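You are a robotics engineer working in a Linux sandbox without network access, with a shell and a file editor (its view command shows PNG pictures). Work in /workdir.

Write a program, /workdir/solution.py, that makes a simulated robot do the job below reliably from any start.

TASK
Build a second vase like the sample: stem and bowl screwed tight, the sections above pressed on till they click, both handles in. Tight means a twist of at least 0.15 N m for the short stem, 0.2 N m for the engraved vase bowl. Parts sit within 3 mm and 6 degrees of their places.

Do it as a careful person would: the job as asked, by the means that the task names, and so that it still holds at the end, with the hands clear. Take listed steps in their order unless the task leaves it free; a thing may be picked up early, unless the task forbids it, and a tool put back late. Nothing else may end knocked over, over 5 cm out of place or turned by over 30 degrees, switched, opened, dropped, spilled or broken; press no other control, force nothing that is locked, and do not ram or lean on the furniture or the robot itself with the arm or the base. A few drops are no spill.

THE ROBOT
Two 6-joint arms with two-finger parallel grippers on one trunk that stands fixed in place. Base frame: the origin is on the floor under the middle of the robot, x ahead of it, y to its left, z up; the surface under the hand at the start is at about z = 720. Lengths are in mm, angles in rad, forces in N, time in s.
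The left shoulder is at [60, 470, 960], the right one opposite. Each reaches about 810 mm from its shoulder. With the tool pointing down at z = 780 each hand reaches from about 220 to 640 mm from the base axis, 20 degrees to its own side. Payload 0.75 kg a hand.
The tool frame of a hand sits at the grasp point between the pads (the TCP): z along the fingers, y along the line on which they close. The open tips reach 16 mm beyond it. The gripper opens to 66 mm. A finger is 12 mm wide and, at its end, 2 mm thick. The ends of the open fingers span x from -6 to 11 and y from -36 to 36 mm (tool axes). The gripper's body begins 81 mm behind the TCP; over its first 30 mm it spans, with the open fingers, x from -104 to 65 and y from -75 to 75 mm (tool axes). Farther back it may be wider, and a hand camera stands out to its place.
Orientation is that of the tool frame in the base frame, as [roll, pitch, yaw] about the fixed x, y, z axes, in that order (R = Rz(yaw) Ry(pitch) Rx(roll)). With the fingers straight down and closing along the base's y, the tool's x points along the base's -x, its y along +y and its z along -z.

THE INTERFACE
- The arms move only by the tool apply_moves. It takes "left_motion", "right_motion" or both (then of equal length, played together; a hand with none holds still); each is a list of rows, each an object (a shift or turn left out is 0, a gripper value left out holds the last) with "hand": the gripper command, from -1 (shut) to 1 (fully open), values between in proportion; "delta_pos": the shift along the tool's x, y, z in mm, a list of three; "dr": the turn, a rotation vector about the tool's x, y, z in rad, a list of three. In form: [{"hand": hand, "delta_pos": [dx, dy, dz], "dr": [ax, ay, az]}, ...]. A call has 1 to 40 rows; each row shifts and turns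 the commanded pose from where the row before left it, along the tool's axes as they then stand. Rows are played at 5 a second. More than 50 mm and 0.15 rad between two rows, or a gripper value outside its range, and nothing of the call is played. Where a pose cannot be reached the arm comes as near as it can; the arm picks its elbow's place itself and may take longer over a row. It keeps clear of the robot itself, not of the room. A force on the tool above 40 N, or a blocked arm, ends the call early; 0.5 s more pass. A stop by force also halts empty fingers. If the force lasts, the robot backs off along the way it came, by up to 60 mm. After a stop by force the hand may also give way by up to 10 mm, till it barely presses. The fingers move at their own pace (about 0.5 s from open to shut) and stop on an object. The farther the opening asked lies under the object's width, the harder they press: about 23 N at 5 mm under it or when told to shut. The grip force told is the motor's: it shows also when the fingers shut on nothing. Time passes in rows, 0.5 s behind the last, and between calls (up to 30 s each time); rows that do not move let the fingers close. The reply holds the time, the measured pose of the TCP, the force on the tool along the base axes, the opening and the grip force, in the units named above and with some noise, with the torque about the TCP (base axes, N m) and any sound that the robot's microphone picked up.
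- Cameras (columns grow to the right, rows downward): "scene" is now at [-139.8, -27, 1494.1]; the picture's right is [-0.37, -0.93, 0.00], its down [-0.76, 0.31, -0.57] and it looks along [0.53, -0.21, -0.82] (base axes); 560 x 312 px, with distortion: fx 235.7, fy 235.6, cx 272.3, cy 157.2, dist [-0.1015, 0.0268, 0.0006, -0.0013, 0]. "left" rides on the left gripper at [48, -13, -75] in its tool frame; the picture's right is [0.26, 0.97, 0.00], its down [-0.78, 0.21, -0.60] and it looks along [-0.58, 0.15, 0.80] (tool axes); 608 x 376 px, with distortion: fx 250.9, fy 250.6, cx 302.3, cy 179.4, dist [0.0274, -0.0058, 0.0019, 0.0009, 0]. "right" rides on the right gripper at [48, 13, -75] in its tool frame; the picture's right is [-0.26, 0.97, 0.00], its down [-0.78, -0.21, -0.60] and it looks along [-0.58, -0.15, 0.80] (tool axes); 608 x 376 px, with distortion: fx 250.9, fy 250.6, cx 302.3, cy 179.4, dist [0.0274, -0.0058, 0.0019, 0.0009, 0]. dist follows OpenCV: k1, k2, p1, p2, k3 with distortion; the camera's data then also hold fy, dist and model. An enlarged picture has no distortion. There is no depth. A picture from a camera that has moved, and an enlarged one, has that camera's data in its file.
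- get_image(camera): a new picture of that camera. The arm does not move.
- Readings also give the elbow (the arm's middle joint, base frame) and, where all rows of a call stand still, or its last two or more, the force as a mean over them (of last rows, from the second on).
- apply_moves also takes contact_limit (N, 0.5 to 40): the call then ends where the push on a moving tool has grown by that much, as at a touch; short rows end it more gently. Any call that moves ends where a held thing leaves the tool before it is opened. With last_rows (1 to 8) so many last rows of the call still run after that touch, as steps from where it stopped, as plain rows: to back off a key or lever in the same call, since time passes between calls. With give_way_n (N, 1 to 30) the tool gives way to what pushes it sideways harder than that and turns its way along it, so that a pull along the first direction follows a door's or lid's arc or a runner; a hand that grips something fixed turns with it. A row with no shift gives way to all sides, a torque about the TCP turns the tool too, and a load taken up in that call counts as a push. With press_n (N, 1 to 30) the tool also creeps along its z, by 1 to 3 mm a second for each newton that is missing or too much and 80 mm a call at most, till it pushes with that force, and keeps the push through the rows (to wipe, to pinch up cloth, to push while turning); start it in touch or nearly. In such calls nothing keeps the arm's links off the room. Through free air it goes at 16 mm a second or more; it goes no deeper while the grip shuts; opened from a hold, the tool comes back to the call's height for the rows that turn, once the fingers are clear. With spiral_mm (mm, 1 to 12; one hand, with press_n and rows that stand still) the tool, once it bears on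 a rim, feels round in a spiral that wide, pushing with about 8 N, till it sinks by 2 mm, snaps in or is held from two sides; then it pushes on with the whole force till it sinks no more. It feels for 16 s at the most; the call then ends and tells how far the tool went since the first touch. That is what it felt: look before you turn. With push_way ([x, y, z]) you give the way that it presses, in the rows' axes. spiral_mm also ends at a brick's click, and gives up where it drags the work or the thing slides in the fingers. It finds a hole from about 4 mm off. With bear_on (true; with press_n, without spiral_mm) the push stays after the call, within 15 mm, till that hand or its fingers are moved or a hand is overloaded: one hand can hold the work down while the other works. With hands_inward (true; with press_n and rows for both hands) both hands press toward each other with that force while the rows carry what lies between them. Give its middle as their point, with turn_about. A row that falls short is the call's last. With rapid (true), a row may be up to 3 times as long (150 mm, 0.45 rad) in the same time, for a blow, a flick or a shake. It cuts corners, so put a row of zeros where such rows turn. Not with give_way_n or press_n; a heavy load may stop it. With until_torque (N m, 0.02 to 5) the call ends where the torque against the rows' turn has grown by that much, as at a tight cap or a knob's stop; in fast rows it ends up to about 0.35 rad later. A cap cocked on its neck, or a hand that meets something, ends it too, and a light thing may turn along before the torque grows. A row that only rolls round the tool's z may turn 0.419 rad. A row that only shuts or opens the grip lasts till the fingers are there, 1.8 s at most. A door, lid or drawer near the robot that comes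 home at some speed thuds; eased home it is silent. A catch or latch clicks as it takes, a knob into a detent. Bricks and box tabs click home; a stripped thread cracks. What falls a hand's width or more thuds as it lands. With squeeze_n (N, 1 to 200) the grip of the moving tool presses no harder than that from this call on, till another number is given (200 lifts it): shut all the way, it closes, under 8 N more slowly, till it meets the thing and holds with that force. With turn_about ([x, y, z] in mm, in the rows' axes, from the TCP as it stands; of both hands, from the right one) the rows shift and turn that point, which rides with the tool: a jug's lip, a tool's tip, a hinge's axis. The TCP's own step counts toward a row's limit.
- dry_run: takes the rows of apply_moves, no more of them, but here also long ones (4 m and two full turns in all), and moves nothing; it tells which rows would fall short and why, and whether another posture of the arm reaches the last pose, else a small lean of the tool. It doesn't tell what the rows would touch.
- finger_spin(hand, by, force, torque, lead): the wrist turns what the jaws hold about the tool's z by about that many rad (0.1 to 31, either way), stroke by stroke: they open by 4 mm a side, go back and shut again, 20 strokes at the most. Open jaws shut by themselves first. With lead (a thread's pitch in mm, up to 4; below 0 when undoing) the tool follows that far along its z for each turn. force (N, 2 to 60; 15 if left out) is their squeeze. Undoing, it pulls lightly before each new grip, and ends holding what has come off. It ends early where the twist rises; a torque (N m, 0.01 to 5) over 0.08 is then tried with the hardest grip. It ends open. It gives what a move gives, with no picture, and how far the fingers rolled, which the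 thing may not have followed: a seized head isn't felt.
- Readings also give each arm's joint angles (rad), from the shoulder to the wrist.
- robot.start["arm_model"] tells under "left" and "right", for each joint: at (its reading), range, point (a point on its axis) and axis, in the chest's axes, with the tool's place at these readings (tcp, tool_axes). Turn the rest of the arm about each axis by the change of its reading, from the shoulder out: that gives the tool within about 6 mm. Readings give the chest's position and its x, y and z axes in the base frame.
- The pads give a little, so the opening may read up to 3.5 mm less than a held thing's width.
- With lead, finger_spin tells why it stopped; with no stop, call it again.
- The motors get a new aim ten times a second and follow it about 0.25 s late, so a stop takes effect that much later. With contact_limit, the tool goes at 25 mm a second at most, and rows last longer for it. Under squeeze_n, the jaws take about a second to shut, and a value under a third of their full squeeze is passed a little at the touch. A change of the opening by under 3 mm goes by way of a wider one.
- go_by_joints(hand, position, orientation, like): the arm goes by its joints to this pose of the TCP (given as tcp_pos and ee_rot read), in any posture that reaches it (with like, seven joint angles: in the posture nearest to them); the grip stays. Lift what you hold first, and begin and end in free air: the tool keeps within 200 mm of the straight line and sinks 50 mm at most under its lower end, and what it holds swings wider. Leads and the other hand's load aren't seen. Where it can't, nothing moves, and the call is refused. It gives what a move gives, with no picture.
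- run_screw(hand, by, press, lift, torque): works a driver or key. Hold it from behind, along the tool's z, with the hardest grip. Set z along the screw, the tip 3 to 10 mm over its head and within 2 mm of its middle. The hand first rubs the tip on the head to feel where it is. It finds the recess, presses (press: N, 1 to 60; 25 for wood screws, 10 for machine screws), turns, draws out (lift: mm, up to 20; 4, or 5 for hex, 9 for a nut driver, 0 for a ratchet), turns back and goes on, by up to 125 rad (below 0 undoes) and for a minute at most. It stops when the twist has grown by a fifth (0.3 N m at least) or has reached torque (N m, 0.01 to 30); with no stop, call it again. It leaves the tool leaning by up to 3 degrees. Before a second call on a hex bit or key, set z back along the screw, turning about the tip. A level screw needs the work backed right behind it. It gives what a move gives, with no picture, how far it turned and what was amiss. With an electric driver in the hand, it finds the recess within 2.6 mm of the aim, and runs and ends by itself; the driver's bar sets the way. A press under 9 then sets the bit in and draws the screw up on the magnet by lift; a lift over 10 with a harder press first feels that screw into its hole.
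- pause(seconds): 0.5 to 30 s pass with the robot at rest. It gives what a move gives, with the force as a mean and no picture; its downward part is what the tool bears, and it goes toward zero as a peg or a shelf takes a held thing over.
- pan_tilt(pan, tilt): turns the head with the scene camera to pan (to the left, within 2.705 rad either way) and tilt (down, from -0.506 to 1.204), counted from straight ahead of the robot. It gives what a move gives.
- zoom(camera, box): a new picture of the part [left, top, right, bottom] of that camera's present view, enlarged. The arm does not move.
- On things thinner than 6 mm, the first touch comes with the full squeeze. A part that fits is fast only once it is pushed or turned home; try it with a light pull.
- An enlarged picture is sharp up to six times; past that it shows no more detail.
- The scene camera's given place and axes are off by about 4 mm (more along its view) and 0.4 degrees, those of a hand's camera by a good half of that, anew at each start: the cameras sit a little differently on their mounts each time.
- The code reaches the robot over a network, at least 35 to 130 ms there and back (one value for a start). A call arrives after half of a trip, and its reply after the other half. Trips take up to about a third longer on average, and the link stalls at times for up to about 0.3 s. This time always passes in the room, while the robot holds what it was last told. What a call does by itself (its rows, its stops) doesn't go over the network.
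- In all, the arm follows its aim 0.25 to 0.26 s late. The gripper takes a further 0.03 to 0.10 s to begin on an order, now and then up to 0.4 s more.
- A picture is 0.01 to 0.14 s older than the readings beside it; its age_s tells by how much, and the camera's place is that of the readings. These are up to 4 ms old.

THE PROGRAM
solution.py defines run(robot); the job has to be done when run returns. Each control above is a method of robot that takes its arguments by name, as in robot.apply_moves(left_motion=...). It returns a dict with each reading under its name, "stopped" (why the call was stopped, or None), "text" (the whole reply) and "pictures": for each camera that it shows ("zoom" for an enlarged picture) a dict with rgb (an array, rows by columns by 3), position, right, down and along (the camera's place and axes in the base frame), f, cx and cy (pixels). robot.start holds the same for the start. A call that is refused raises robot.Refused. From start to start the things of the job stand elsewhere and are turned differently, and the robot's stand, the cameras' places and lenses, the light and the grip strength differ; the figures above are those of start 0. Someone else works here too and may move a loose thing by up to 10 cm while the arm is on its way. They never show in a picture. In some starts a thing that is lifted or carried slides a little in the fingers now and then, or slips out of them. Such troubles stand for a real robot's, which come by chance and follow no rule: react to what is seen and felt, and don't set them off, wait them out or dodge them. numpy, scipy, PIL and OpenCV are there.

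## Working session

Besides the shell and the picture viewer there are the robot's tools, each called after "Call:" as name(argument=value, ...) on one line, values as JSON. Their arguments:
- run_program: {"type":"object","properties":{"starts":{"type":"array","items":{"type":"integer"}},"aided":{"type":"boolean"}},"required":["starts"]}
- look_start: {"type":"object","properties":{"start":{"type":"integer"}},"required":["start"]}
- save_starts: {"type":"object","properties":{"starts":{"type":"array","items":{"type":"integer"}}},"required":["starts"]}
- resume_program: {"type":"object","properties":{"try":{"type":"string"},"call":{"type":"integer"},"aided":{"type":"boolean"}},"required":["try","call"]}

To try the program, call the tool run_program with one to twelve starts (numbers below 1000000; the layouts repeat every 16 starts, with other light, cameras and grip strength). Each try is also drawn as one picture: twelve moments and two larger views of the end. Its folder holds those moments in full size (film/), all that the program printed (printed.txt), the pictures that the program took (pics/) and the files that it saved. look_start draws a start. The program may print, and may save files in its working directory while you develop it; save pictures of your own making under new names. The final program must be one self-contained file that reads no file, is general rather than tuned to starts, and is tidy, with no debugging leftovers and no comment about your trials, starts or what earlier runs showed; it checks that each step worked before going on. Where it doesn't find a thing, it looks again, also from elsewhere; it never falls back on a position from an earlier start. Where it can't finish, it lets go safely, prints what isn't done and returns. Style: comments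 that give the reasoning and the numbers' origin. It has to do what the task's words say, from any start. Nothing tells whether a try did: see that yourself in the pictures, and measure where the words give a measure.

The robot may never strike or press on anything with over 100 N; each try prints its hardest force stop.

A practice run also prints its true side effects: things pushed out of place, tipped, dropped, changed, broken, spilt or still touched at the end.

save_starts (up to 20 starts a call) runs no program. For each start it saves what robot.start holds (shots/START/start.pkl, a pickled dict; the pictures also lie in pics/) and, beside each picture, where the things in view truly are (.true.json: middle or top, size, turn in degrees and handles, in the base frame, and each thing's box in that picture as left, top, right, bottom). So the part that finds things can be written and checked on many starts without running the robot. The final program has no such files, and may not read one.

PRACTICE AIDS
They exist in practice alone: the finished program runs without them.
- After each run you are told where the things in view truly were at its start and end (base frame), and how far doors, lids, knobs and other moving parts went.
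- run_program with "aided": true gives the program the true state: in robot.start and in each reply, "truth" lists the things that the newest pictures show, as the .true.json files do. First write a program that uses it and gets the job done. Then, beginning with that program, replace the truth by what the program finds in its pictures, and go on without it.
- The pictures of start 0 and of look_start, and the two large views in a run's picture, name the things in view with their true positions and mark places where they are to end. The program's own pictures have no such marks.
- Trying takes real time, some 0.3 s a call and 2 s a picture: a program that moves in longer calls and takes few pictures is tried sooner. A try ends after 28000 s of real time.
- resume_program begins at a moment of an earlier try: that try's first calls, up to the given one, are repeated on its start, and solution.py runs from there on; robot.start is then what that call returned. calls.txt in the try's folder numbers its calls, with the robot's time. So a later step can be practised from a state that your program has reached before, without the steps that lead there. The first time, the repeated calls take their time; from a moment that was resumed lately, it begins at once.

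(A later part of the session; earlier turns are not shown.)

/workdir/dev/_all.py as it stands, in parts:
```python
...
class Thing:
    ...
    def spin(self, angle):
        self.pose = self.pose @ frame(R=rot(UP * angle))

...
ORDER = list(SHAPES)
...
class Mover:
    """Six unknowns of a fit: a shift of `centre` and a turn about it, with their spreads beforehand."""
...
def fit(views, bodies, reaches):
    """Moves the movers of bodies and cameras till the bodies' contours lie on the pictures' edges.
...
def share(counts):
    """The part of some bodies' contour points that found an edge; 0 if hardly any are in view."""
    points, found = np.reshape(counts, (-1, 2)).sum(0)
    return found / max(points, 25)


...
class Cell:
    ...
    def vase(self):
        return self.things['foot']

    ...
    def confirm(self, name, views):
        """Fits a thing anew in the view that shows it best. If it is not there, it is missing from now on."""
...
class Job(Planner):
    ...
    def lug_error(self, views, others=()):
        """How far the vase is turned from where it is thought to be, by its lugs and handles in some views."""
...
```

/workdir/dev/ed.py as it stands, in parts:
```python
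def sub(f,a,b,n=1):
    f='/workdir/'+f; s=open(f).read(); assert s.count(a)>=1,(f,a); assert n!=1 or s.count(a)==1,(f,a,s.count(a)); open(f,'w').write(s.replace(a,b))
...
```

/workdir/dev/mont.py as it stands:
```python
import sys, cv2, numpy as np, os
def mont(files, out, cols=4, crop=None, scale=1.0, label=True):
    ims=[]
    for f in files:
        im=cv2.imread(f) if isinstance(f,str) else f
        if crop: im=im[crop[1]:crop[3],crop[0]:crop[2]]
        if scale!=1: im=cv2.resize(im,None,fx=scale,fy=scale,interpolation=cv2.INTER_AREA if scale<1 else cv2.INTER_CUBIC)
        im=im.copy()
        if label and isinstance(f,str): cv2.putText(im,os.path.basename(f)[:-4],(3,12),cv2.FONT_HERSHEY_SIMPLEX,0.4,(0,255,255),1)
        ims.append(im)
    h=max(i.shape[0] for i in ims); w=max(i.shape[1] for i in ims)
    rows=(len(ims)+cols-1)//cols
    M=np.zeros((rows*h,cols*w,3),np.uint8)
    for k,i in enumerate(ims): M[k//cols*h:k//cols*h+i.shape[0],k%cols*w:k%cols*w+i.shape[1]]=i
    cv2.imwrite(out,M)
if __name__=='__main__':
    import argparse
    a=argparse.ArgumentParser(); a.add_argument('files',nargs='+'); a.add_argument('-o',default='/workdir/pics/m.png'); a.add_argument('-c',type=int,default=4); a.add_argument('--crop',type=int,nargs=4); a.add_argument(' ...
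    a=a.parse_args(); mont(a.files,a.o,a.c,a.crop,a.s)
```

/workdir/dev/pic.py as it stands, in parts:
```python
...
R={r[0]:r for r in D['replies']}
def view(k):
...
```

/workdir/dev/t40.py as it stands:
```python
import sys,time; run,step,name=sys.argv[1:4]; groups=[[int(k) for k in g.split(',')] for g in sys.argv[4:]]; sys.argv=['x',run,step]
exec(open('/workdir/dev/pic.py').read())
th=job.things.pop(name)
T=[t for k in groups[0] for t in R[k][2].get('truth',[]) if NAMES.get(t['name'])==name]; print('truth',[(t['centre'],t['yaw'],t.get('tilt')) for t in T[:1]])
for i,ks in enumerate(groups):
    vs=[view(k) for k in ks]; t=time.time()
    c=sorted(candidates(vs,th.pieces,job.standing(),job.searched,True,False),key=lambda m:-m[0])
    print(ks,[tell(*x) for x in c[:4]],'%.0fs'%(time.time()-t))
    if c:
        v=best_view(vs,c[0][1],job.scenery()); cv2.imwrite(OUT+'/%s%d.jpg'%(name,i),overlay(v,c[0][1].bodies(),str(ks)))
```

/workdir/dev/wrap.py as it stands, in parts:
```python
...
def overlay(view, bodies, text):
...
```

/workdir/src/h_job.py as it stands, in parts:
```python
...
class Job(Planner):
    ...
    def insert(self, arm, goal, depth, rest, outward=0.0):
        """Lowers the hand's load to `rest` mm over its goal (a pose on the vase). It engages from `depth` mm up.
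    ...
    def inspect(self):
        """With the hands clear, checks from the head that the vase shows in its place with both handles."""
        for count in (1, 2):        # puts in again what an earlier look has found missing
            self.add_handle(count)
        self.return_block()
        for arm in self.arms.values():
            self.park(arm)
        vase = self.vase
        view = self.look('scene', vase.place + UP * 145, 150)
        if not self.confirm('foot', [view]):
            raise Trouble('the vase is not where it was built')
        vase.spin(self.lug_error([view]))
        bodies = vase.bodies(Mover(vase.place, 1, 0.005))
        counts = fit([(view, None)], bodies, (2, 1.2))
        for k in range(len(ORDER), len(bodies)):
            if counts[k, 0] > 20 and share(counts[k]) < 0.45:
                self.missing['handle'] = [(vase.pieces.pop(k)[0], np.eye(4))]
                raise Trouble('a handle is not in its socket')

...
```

```bash
cd /workdir; export OMP_NUM_THREADS=1 OPENBLAS_NUM_THREADS=1; grep -c '!!' /tmp/dryA.txt /tmp/dryB.txt; grep -o '!![a-zA-Z ]*' /tmp/dry[AB].txt; grep -ci 'trouble\|Traceback' /tmp/dry[AB].txt; 
(for r in 48 53 61; do OV=/tmp/ova timeout 100 python3 dev/replay.py 036_start$r 0 | tail -2; grep -h 'seek\|TROUBLE' /tmp/ova/log.txt | cut -c1-220; done > /tmp/ra.txt 2>&1 &)
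for r in 54 56 63; do OV=/tmp/ovb timeout 100 python3 dev/replay.py 036_start$r 0 | tail -2; grep -h 'seek\|TROUBLE' /tmp/ovb/log.txt | cut -c1-220; done; sleep 3; cat /tmp/ra.txt; cat dev/pic.py
```

```text
/tmp/dryA.txt:0
/tmp/dryB.txt:0
/tmp/dryA.txt:0
/tmp/dryB.txt:0
stopped
  40  128 END real 33 cpu 32
  12   18    seek found ['mouth', 'band', 'foot', 'shoulder', 'collar', 'sample', 'stem', 'bowl', 'block', 'bead', 'neck', 'sign'] missing ['knop']
  40  128    seek found [('knop', [222.0, -66.0, 735.0], 'tilt 0')] missing []
stopped
  41  120 END real 35 cpu 33
  13   17    seek found ['collar', 'neck', 'mouth', 'sign', 'foot', 'shoulder', 'bead', 'band', 'block', 'stem', 'sample', 'bowl', 'knop'] missing []
stopped
  40  125 END real 31 cpu 31
  12   18    seek found ['band', 'foot', 'neck', 'bead', 'knop', 'shoulder', 'stem', 'bowl', 'collar', 'sign', 'sample', 'block', 'mouth'] missing []
  27   90 END real 19 cpu 18
diverged ('get_image', (27, 'apply_moves'))
  12   17    seek found ['foot', 'neck', 'mouth', 'sign', 'bowl', 'band', 'stem', 'sample', 'collar', 'knop', 'block', 'bead', 'shoulder'] missing []
  28   83 END real 18 cpu 18
diverged ('apply_moves', (28, 'get_image'))
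  13   18    seek found ['sign', 'foot', 'band', 'collar', 'sample', 'block', 'bowl', 'shoulder', 'mouth', 'bead', 'neck', 'stem', 'knop'] missing []
stopped
  39  125 END real 30 cpu 29
  12   18    seek found ['shoulder', 'collar', 'knop', 'bead', 'stem', 'sample', 'bowl', 'mouth', 'block', 'foot', 'band', 'neck', 'sign'] missing []
# helpers to rebuild recorded views: exec this after setting sys.argv=['x',RUN,STEP]
exec(open('/workdir/dev/replay.py').read().replace("if __name__=='__main__': go()",""))
n,state=D['states'][int(sys.argv[2])]; job=CUR[0]=thaw(Fake(n),state); OUT=os.environ.get('OV','/tmp/ov'); shutil.rmtree(OUT,ignore_errors=True); os.makedirs(OUT)
R={r[0]:r for r in D['replies']}
def view(k):
    r=R[k][2]; name,p=list(r['pictures'].items())[0]; p={**p,'rgb':cv2.imdecode(p['rgb'],1)}
    last=[x for x in D['replies'] if x[0]<=k and not isinstance(x[2],str) and 'left_tcp_pos' in x[2]][-1][2]
    cam='scene' if p['position'][2]>1400 else min(job.arms,key=lambda h:norm(np.array(last[h+'_tcp_pos'])-p['position']))
    v=View(p,None,job.greys[cam]); v.index=k
    if cam=='scene': v.pose=job.head_error@v.pose
    else:
        arm=job.arms[cam]; arm.take(last); v.pose=arm.tool@arm.mount; v.fingers=[Body(fingers(arm.gap),inverse(arm.mount))]
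    return v
def tell(m,th): return '%.2f %s tilt %d head %d'%(m,th.middle.round().tolist(),round(math.degrees(math.acos(min(th.pose[2,2],1)))),round(math.degrees(heading(th.pose[:3,2]))))
```

```bash
cd /workdir; cat src/f_cell.py
```

```text
# ---------------------------------------------------------------- the cell

WALL = 1e5      # a post this wide is a straight wall


class Cell:
    """The robot with its cameras, and what is known of the things on the table."""

    def __init__(self, robot):
        self.robot, self.arms, self.heard = robot, {}, ''
        self.lenses = {name: View(picture) for name, picture in robot.start['pictures'].items()}
        self.greys = {}                 # the table's colour in each camera
        self.head_error = np.eye(4)     # takes the head camera's told pose to its true one
        self.things = {}                # name: Thing. The new vase is the foot with more and more pieces.
        self.missing = dict(KIT)        # name: pieces, of what has yet to be found
        self.outline = None             # the convex hull of the kit, once it has been surveyed
        self.vacated = []               # posts of parts that have been taken away: there is table
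        self.last_seen = None           # where the thing was that went missing last
        self.ruled_out = []             # places at which a missing part seemed to be, but wasn't
        self.random = np.random.default_rng(0)
        self.whim = 0.0                 # chance added to costs after a failure, so that another way is tried
        for hand in ('left', 'right'):
            self.arms[hand] = Arm(self, hand)
        self.left, self.right = self.arms.values()

    def call(self, name, **options):
        reply = getattr(self.robot, name)(**options)
        if 'left_tcp_pos' in reply:
            for arm in self.arms.values():
                arm.take(reply)
        self.heard += ''.join(line for line in reply['text'].splitlines() if 'heard' in line)
        return reply

    def look(self, camera, at=None, span=30.0):
        """A picture; with `at`, enlarged so that it reaches about `span` mm above and below that point."""
        lens, arm = self.lenses[camera], self.arms.get(camera)
        if arm is not None:
            lens.pose = arm.tool @ arm.mount
        if at is None:
            picture = self.call('get_image', camera=camera)['pictures'][camera]
        else:
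            half = np.clip(span * lens.scale(at) / lens.size[1], 1 / 12, 1 / 2) * lens.size
            middle = np.clip(lens.project(at), half, lens.size - half)
            corners = [int(round(v)) for v in (*(middle - half), *(middle + half))]
            picture = self.call('zoom', camera=camera, box=corners)['pictures']['zoom']
        if camera not in self.greys:    # each camera's first picture shows mostly table at its top
            self.greys[camera] = np.median(np.float32(picture['rgb'])[:120].reshape(-1, 3), axis=0)
        view = View(picture, None, self.greys[camera])
        view.pose = lens.pose = self.head_error @ view.pose if arm is None else lens.pose
        if arm is not None:
            view.fingers = [Body(fingers(arm.gap), inverse(arm.mount))]
        return view

    # -- what stands where

    @property
    def vase(self):
        return self.things['foot']

    def piece(self, name):
        """A section's pose in the vase's frame; None if it isn't on yet."""
        return next((place for shape, place in self.vase.pieces if shape is SHAPES[name]), None)

    def empty(self, name):
        """The places for handles in the block or on the vase that have none."""
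        if name == 'foot' and self.piece('shoulder') is None:
            return []
        places = [self.piece('shoulder') @ socket for socket in SOCKETS] if name == 'foot' else [place for _, place in KIT[name][1:]]
        taken = [place for shape, place in self.things[name].pieces if shape is HANDLE]
        return [place for place in places if all(norm((place - other)[:3, 3]) > 20 for other in taken)]

    def standing(self, *but):
        return [thing for name, thing in self.things.items()
                if name not in but and all(thing is not arm.held for arm in self.arms.values())]

    def scenery(self, *but):
        return [body for thing in self.standing(*but) for body in thing.bodies(drawn=False)]

    def posts(self, *but):
        """What the arms keep clear of: the things, the robot's plate, and the unknown tools behind the kit.

        The posts of sign and block are too wide by 5 to 8 mm, which is used up when a step has failed before.
        To get at a part that rests on the vase or on the block, the fingers have to come close to that.
        """
        back = max((thing.place[0] for thing in self.things.values()), default=WALL) + 170
        wanted = [thing for thing in self.standing() if thing not in self.standing(*but)]
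        posts = [(PLATE_EDGE - WALL, 0, WALL, PLATE_TOP), (back + WALL, 0, WALL, TABLE + 150)]
        sunk = 8 * any(thing.shape is HANDLE and thing.middle[2] > TABLE + 15 for thing in wanted)
        for thing in self.standing(*but, *['foot'] * any(thing.perched for thing in wanted)):
            for x, y, radius, top in thing.posts():
                low = thing.shape in (SIGN, BLOCK) and top < TABLE + 40
                posts.append((x, y, radius - low * min(12 * self.whim, 8), top - low * sunk))
        return posts

    @property
    def floor(self):
        """Hands stay above low clutter, and above anything that has not been found."""
        return TABLE + max([30] + [place[2, 3] + shape.height for pieces in self.missing.values() for shape, place in pieces])

    @property
    def complete(self):
        return set(self.missing) <= {'sign'}

    def among_kit(self, P):
        return (self.outline.equations @ [*P[:2], 1] < 0).all()

    def searched(self, P):
        """Whether a place is in reach, and not farther behind the kit than a thing is moved or rolls."""
        back = WALL if self.outline is None else self.outline.max_bound[0] + 110
        return PLATE_EDGE < P[0] < back and min(norm((P - arm.chain.shoulder)[:2]) for arm in self.arms.values()) < 780

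    def miss(self, thing):
        """Notes that a thing has to be found again."""
        self.last_seen = thing.middle * [1, 1, 0] + UP * TABLE
        for name in [name for name, other in self.things.items() if other is thing]:
            self.missing[name] = self.things.pop(name).pieces

    # -- going places

    def nearer(self, P):
        return min(self.arms.values(), key=lambda arm: norm(P - arm.chain.shoulder))

    def park(self, arm):
        """Takes the arm up and to its own side, out of the head's view of the table."""
        side = np.sign(arm.chain.shoulder[1])
        q = arm.reach(facing([280, 500 * side, 1080], 0.13 * side, 0.1))
        return np.abs(q - arm.q).max() < 0.05 or arm.travel(q, self.posts())

    def go(self, arm, T, then=(), **options):
        """Takes the tool to the pose T. The other arm gives way if it stands there or at the poses that follow."""
        postures = arm.reach([T, *then])
        busy = postures if arm.held is None else np.vstack([postures, arm.between(arm.q, postures[0])])     # loads make no detours
        if arm.apart(busy, arm.other.q).min() < 10 or not arm.travel(postures[0], self.posts(), **options):
            if not (self.park(arm.other) and arm.travel(postures[0], self.posts(), **options)):
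                raise Trouble(f'the {arm.hand} arm finds no way')

    def visit(self, arm, targets, turn=None, lean=None, screens=(), eyes=()):
        """Takes the hand to where its camera sees the most of some points on the table. False if there is no such place.

        screens: bodies that may hide the points. eyes: earlier places of the camera, from which this one has to differ.
        """
        choices, posts, screens, own = [], self.posts(), [Body(PLATE, np.eye(4)), *screens], fingers(OPEN)
        for _ in range(90 + 100 * len(eyes)):
            P = self.random.choice(targets) + self.random.normal(0, 90, 3)
            P[2] = self.floor + self.random.uniform(100, 190)
            T = facing(P, heading(P - arm.chain.shoulder), self.random.uniform(-0.2, 0.7) if lean is None else lean,
                       self.random.uniform(-2.5, 2.5) if turn is None else turn)
            eye = apply(T, arm.mount[:3, 3])
            seen = unit(targets - eye) @ T[:3, :3] @ unit(vec(-0.4, 0, 0.9)) > 0.92
            if seen.any() and all(norm(swing(eye - targets[0], other - targets[0])) > 0.6 for other in eyes):
                q = arm.postures(T)
                if q[2] < 2.4 and arm.clearance(q, posts) > 45:
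                    seen &= ~hidden(targets, eye, screens + [Body(own, T)])
                    choices.append((np.sum(seen / np.linalg.norm(targets - eye, axis=1)), q))
        choices.sort(key=lambda choice: -choice[0])
        return any(worth > 0 and arm.travel(q, posts, opening=OPEN) for worth, q in choices[:3])

    def watch(self, arm, P, busy):
        """Puts the arm's camera where it sees P from the side, clear of the other arm's postures `busy`."""
        posts, scenery = self.posts(), self.scenery('foot') + [Body(PLATE, np.eye(4))]
        ray = unit(vec(-0.42, 0.1 * np.sign(arm.chain.shoulder[1]), 0.9))     # passes between the open fingers
        points = P + np.array([(x, y, z) for x, y in ((15, 0), (-15, 0), (0, 15), (0, -15)) for z in (-15, 0, 15)])

        def cost(q):
            if np.isnan(q[0]) or arm.room(q, posts, OPEN) < 15 or arm.apart(q, busy) < 25:
                return math.inf
            T = arm.tool_at(q)
            eye = apply(T, arm.mount[:3, 3])
            askew = norm(swing(P - eye, T[:3, :3] @ ray))
            return norm(P - eye) / 100 + 2 * abs(unit(eye - P)[2] - 0.15) + 4 * hidden(points, eye, scenery).mean() + 15 * askew ** 2

        choices = []
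        for aside, slope, far in itertools.product((0, -0.2, 0.2, -0.4, 0.4), (0.15, 0.3, 0.45, 0.6), (240, 270, 300, 340, 390)):
            T = facing([0, 0, 0], heading(P - arm.chain.shoulder) + aside, math.pi / 2 - slope - 0.44)
            q = arm.postures(shifted(T, P - apply(T, arm.mount[:3, 3] + far * ray)))
            choices.append((cost(q) + 0.5 * abs(aside), q))
        choices.sort(key=lambda choice: choice[0])
        if choices[0][0] < math.inf and cost(arm.q) < choices[0][0] + 0.5:
            return True
        return any(price < math.inf and arm.apart(q, arm.other.q) > 10 and arm.travel(q, posts, opening=OPEN)
                   for price, q in choices[:6])

    # -- finding things

    def overview(self):
        """Enlarged pictures from the head, of all the table that the arms can reach."""
        for arm in self.arms.values():
            self.park(arm)
        return [self.look('scene', vec(x, y, TABLE + 20), 150) for y in (380, 60, -260) for x in (330, 560)]

    def seek(self, views, near=None):
        """Looks for the missing things in some views; with `near`, in close-ups of that place."""
        def allowed(P):
            if near is not None:
                return norm((P - near)[:2]) < 60
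            return self.searched(P) and all(norm((P - Q)[:2]) > 45 for Q in self.ruled_out)

        for name, thing in search(views, self.missing, self.standing(), allowed, self.outline is not None, near is not None).items():
            self.things[name] = thing
            del self.missing[name]

    def seek_on_top(self, views):
        """Looks for a lost part on the vase, or for a lost handle in a hole or socket."""
        for name in [name for name in self.missing if name in PARTS and {'foot', 'block'} <= set(self.things)]:
            places = [(owner, place) for owner in ('block', 'foot') for place in self.empty(owner)] if name == 'handle' else \
                [('foot', frame(UP * (SEATS[name] + 4)))] if ORDER.index(name) == len(self.vase.pieces) else []
            for owner, place in places:
                thing, others = Thing(self.missing[name], self.things[owner].pose @ place), self.scenery()
                view = best_view(views, thing, others)
                slide_onto(view, thing, others, 5)
                if pin_down([view], thing, others) > enough(thing):
                    if name == 'handle':
                        self.things[owner].pieces.append((HANDLE, place))
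                    else:
                        self.things[name] = thing
                    del self.missing[name]
                    break

    def confirm(self, name, views):
        """Fits a thing anew in the view that shows it best. If it is not there, it is missing from now on."""
        thing, others = self.things[name], self.scenery(name)
        if not (thing.tilted or thing.perched):
            thing.stand(TABLE)
        view = best_view(views, thing, others)
        slide_onto(view, thing, others, 9)
        if pin_down([view], thing, others) < 0.5 * enough(thing):
            self.miss(thing)
        return name in self.things

    def tour(self, views):
        """Looks for what is missing with the hands' cameras, first where the given views could not see."""
        points = np.array([(x, y, TABLE + 10) for x in range(200, 760, 40) for y in range(-480, 680, 40)], float)
        points = points[[self.searched(P) for P in points]]
        seen = np.any([view.shows(points) & ~hidden(points, view.eye, self.scenery() + view.screens) for view in views], axis=0)
        middle = np.mean([thing.place for thing in self.things.values()], axis=0) if self.last_seen is None else self.last_seen
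        points = points[np.argsort(np.linalg.norm(points - middle, axis=1) * np.where(seen, 3, 1))]
        for _ in range(16):
            arm = self.nearer(points[0])
            near = np.linalg.norm(points - points[0], axis=1) < 70
            self.park(arm.other)
            if self.visit(arm, points[near]):
                view = self.look(arm.hand)
                self.seek([view])
                if self.complete:
                    return
                near = view.shows(points, 40) & (view.depth(points) < 330) & ~hidden(points, view.eye, self.scenery() + view.screens)
            points = points[1:][~near[1:]]
            if len(points) == 0:
                break
        raise Trouble('cannot find: ' + ', '.join(self.missing))

    def examine(self, name):
        """Finds a part anew from close by and from three sides, which show whether it stands or how it lies."""
        thing, views = self.things[name], []
        arm = self.nearer(thing.middle)
        points = thing.middle + thing.shape.bound * np.array([(0, 0, 0), (1, 0, 0), (-1, 0, 0), (0, 1, 0), (0, -1, 0)])
        self.park(arm.other)
        for _ in range(3):
            if self.visit(arm, points, screens=self.scenery(name), eyes=[view.eye for view in views]):
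                views.append(self.look(arm.hand, thing.middle, 75))
        if views:
            self.miss(thing)
            self.seek(views, thing.middle)
            self.ruled_out += [thing.middle] * (name in self.missing)

    def review(self):
        """Checks from the head that everything stands where it is thought to, and finds what doesn't."""
        views, self.ruled_out = self.overview(), []
        for name, thing in list(self.things.items()):
            others = self.scenery(name)
            if thing.tilted and not thing.perched:
                self.miss(thing)
            elif exposure(best_view(views, thing, others), thing, others)[1] > 0.8:
                self.confirm(name, views)
        for find in (self.seek, self.seek_on_top, self.seek, self.tour, self.tour, self.tour):
            lost = [name for name, pieces in self.missing.items() if len(pieces) == 1 and pieces[0][0] in (*RESTS, HANDLE)]
            find(views)
            for name in lost:
                if name in self.things and not self.things[name].perched:
                    self.examine(name)
            if self.complete:
                return
        raise Trouble('cannot find: ' + ', '.join(self.missing))

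    def survey(self):
        """Finds everything, and where the hands and their cameras truly are."""
        for arm in self.arms.values():
            arm.resync()
        self.call('pan_tilt', pan=0.05, tilt=0.9)
        self.lenses['scene'] = View(self.call('get_image', camera='scene')['pictures']['scene'])
        views = self.overview()
        self.seek(views)
        if len(self.things) < 4:
            raise Trouble('the head does not see the kit')
        views += self.calibrate(views)
        self.seek(views)
        if not self.complete:
            self.tour(views)
        self.outline = ConvexHull([thing.place[:2] for thing in self.things.values()])

    # -- calibration

    def find_mount(self, arm, view):
        """The camera's place on the hand, from where it sees the open fingers."""
        view.pose, view.fingers = arm.first_mount, []
        # Here the world is the tool frame; the plate of the base frame lies far outside the picture.
        fit([(view, Mover(view.eye, 2.5, 0.003))], [Body(fingers(arm.gap), np.eye(4))], (5, 4, 3, 2, 1.5, 1, 0.7))
        arm.mount = arm.first_mount = view.pose
        view.pose, view.fingers = arm.tool @ arm.mount, [Body(fingers(arm.gap), inverse(arm.mount))]

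    def resect(self, view, reaches):
        """Fits a camera's pose to the things. Returns its covariance, or None if too few edges agree."""
        camera = Mover(view.eye, 10, 0.05)
        counts = fit([(view, camera)], [body for thing in self.standing() for body in thing.bodies()], reaches)
        return camera.cov if share(counts) > 0.4 and counts[:, 1].sum() > 80 else None

    def sight(self, arm, view):
        """Finds the hand camera's true pose in a view; the readings may be off by several degrees."""
        bodies, expected, best = [body for thing in self.standing() for body in thing.bodies()], view.pose, (-1, None)
        for roll in np.radians(np.arange(-8, 9, 2) if not arm.sightings else (-2, 0, 2)):
            view.pose = expected @ frame(R=rot([0, 0, roll]))
            shift, score = best_shift(view, bodies, bodies, 39 if len(arm.sightings) < 3 else 19)
            if score > best[0]:
                best = score, view.pose @ frame(R=rot([shift[1] / 280, -shift[0] / 280, 0]))
        view.pose = best[1]
        return self.resect(view, (10, 7, 5, 3, 2, 1.5))

    def calibrate(self, overview):
        """Sights the things from postures that differ in every joint, then fits things and cameras together."""
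        places, shots = np.array([thing.place + 10 * UP for thing in self.standing('sign')]), []
        for arm in self.arms.values():
            for k, (turn, lean) in enumerate(((0, 0.1), (1.2, 0.0), (-1.2, 0.3), (0, 0.5), (0.6, -0.1), (-0.6, 0.1)) * 2):
                if len(arm.sightings) < 6 and self.visit(arm, places, turn, lean):
                    view = self.look(arm.hand)
                    if not arm.sightings:
                        self.find_mount(arm, view)
                    cov = self.sight(arm, view)
                    if cov is not None:
                        shots.append((arm, arm.q, view))
                        arm.sightings.append((arm.q, view.pose, cov))
                        arm.learn()
            if len(arm.sightings) < 3:
                raise Trouble(f'the {arm.hand} camera does not recognise the kit')
            self.park(arm)
        head = Mover(overview[0].eye, 6, 0.01)
        movers = {thing: Mover(thing.middle, (8, 8, 0.01), (0, 0, 0.1)) for thing in self.standing()}
        fit([(view, head) for view in overview] + [(view, Mover(view.eye, 10, 0.05)) for _, _, view in shots],
            [body for thing, mover in movers.items() for body in thing.bodies(mover)], (3, 2, 1.2))
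        # So far the head alone has told where the robot stands among the things; the arms' readings are as good.
        back = frame(-0.6 * (self.left.base + self.right.base) / 2 * [1, 1, 0])
        self.head_error = back @ head.motion
        for thing, mover in movers.items():
            thing.pose = back @ mover.motion @ thing.pose
        for view in overview + [view for _, _, view in shots]:
            view.pose = back @ view.pose
        for arm in self.arms.values():
            refitted = [(q, view, self.resect(view, (1.2,))) for whose, q, view in shots if whose is arm]
            arm.sightings = [(q, view.pose, cov) for q, view, cov in refitted if cov is not None]
            arm.learn()
        return [view for _, _, view in shots]
```

```bash
cd /workdir; export OMP_NUM_THREADS=1 OPENBLAS_NUM_THREADS=1; cat > dev/t46.py <<'E'
import sys
exec(open('/workdir/dev/pic.py').read())
ks=[k for k,r in R.items() if k>n and r[1]=='zoom']
print(sys.argv[1], ks, len(job.vase.pieces), end=' ')
v=view(ks[0]); vase=job.vase
print('confirm',job.confirm('foot',[v]), '%.2f'%job.match, end=' ')
e=job.lug_error([v]); vase.spin(e)
bodies = vase.bodies(Mover(vase.place, 1, 0.005))
counts = fit([(v, None)], bodies, (2, 1.2))
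print('lug %.2f'%e, [(int(c[0]), round(share(c),2)) for c in counts[len(ORDER):]])
cv2.imwrite('/tmp/insp_%s.jpg'%sys.argv[1][-2:], overlay(v,bodies,sys.argv[1]))
E
for r in 48 49 50 51 52 53 54 55 56 58 61 63; do timeout 60 python3 dev/t46.py 036_start$r 16 2>&1 | tail -1 | cut -c1-200; done; python3 dev/mont.py /tmp/insp_*.jpg -c 3 -s 0.8
```

```text
036_start48 [976] 12 confirm True 0.68 lug -0.01 [(37, np.float64(0.7)), (39, np.float64(0.49))]
KeyError: 16
036_start50 [928] 12 confirm True 0.35 lug 0.31 [(38, np.float64(0.68)), (38, np.float64(0.11))]
KeyError: 16
036_start52 [932] 12 confirm True 0.62 lug -0.01 [(36, np.float64(0.83)), (38, np.float64(0.5))]
036_start53 [759] 12 confirm True 0.36 lug 0.58 [(38, np.float64(0.58)), (38, np.float64(0.21))]
KeyError: 16
KeyError: 16
KeyError: 16
KeyError: 16
KeyError: 16
KeyError: 16
```

```bash
cd /workdir; export OMP_NUM_THREADS=1 OPENBLAS_NUM_THREADS=1; timeout 200 python3 dev/t45.py 036_start58 14 2>&1 | tail -8 | cut -c1-250;  timeout 100 python3 dev/t40.py 036_start55 11 knop 542,544 549 2>&1 | tail -12 | cut -c1-200
```

```text
58 0 0 easiest inf without block 0.1 no hand can pick up the fallen handle block inf 0s
 block [258. -97. 721.] 0.14 grasps 6 without handle 20 no posts 23 places 60 501 sign [ 372. -189.  722.] vase [345. 139. 718.]
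truth [([550.0, 111.0, 734.0], -72.0, 0)]
[542, 544] ['0.68 [550.0, 114.0, 734.0] tilt 0 head -28', '0.66 [551.0, 116.0, 729.0] tilt 131 head 62', '0.64 [552.0, 115.0, 729.0] tilt 133 head 29', '0.62 [552.0, 117.0, 731.0] tilt 108 head 61'] 2
[549] ['0.79 [552.0, 113.0, 734.0] tilt 1 head -122', '0.77 [549.0, 113.0, 729.0] tilt 123 head -178', '0.74 [550.0, 113.0, 729.0] tilt 126 head 173', '0.73 [552.0, 110.0, 729.0] tilt 128 head -95'] 2
```

View /workdir/pics/m.png

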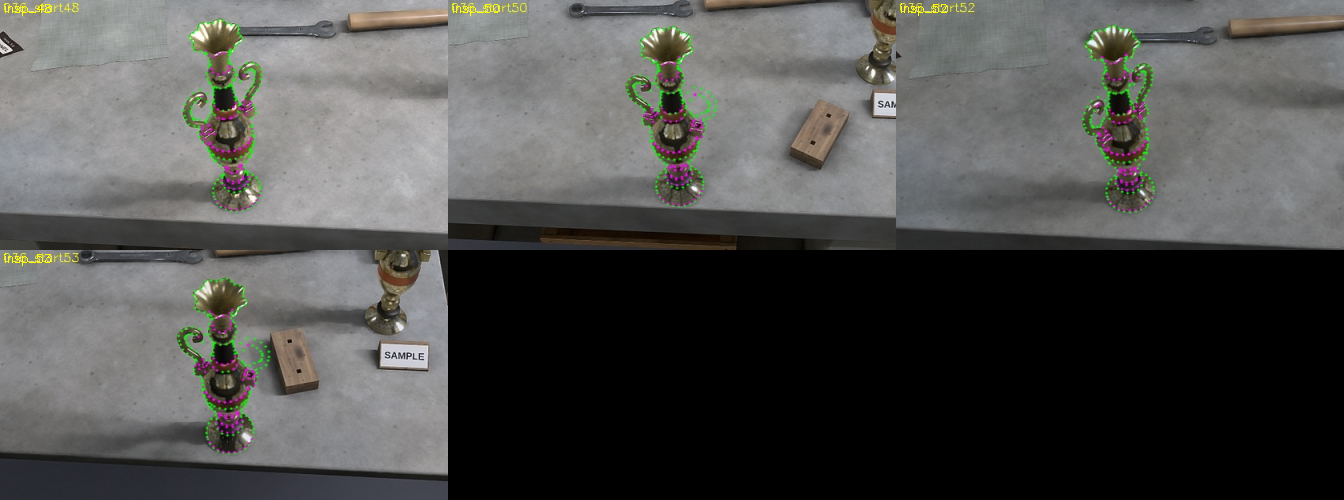

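```bash
cd /workdir; python3 - <<'E'
import sys; sys.path.insert(0,'/workdir/dev')
from ed import *
sub('src/h_job.py',"share(counts[k]) < 0.45:","share(counts[k]) < 0.33:     # one that is there matches by 0.5 or more")
E
dev/build.sh dev/wrap.py; rm -rf dev/src_v037; cp -r src dev/src_v037
```

```text
2837 solution.py
```

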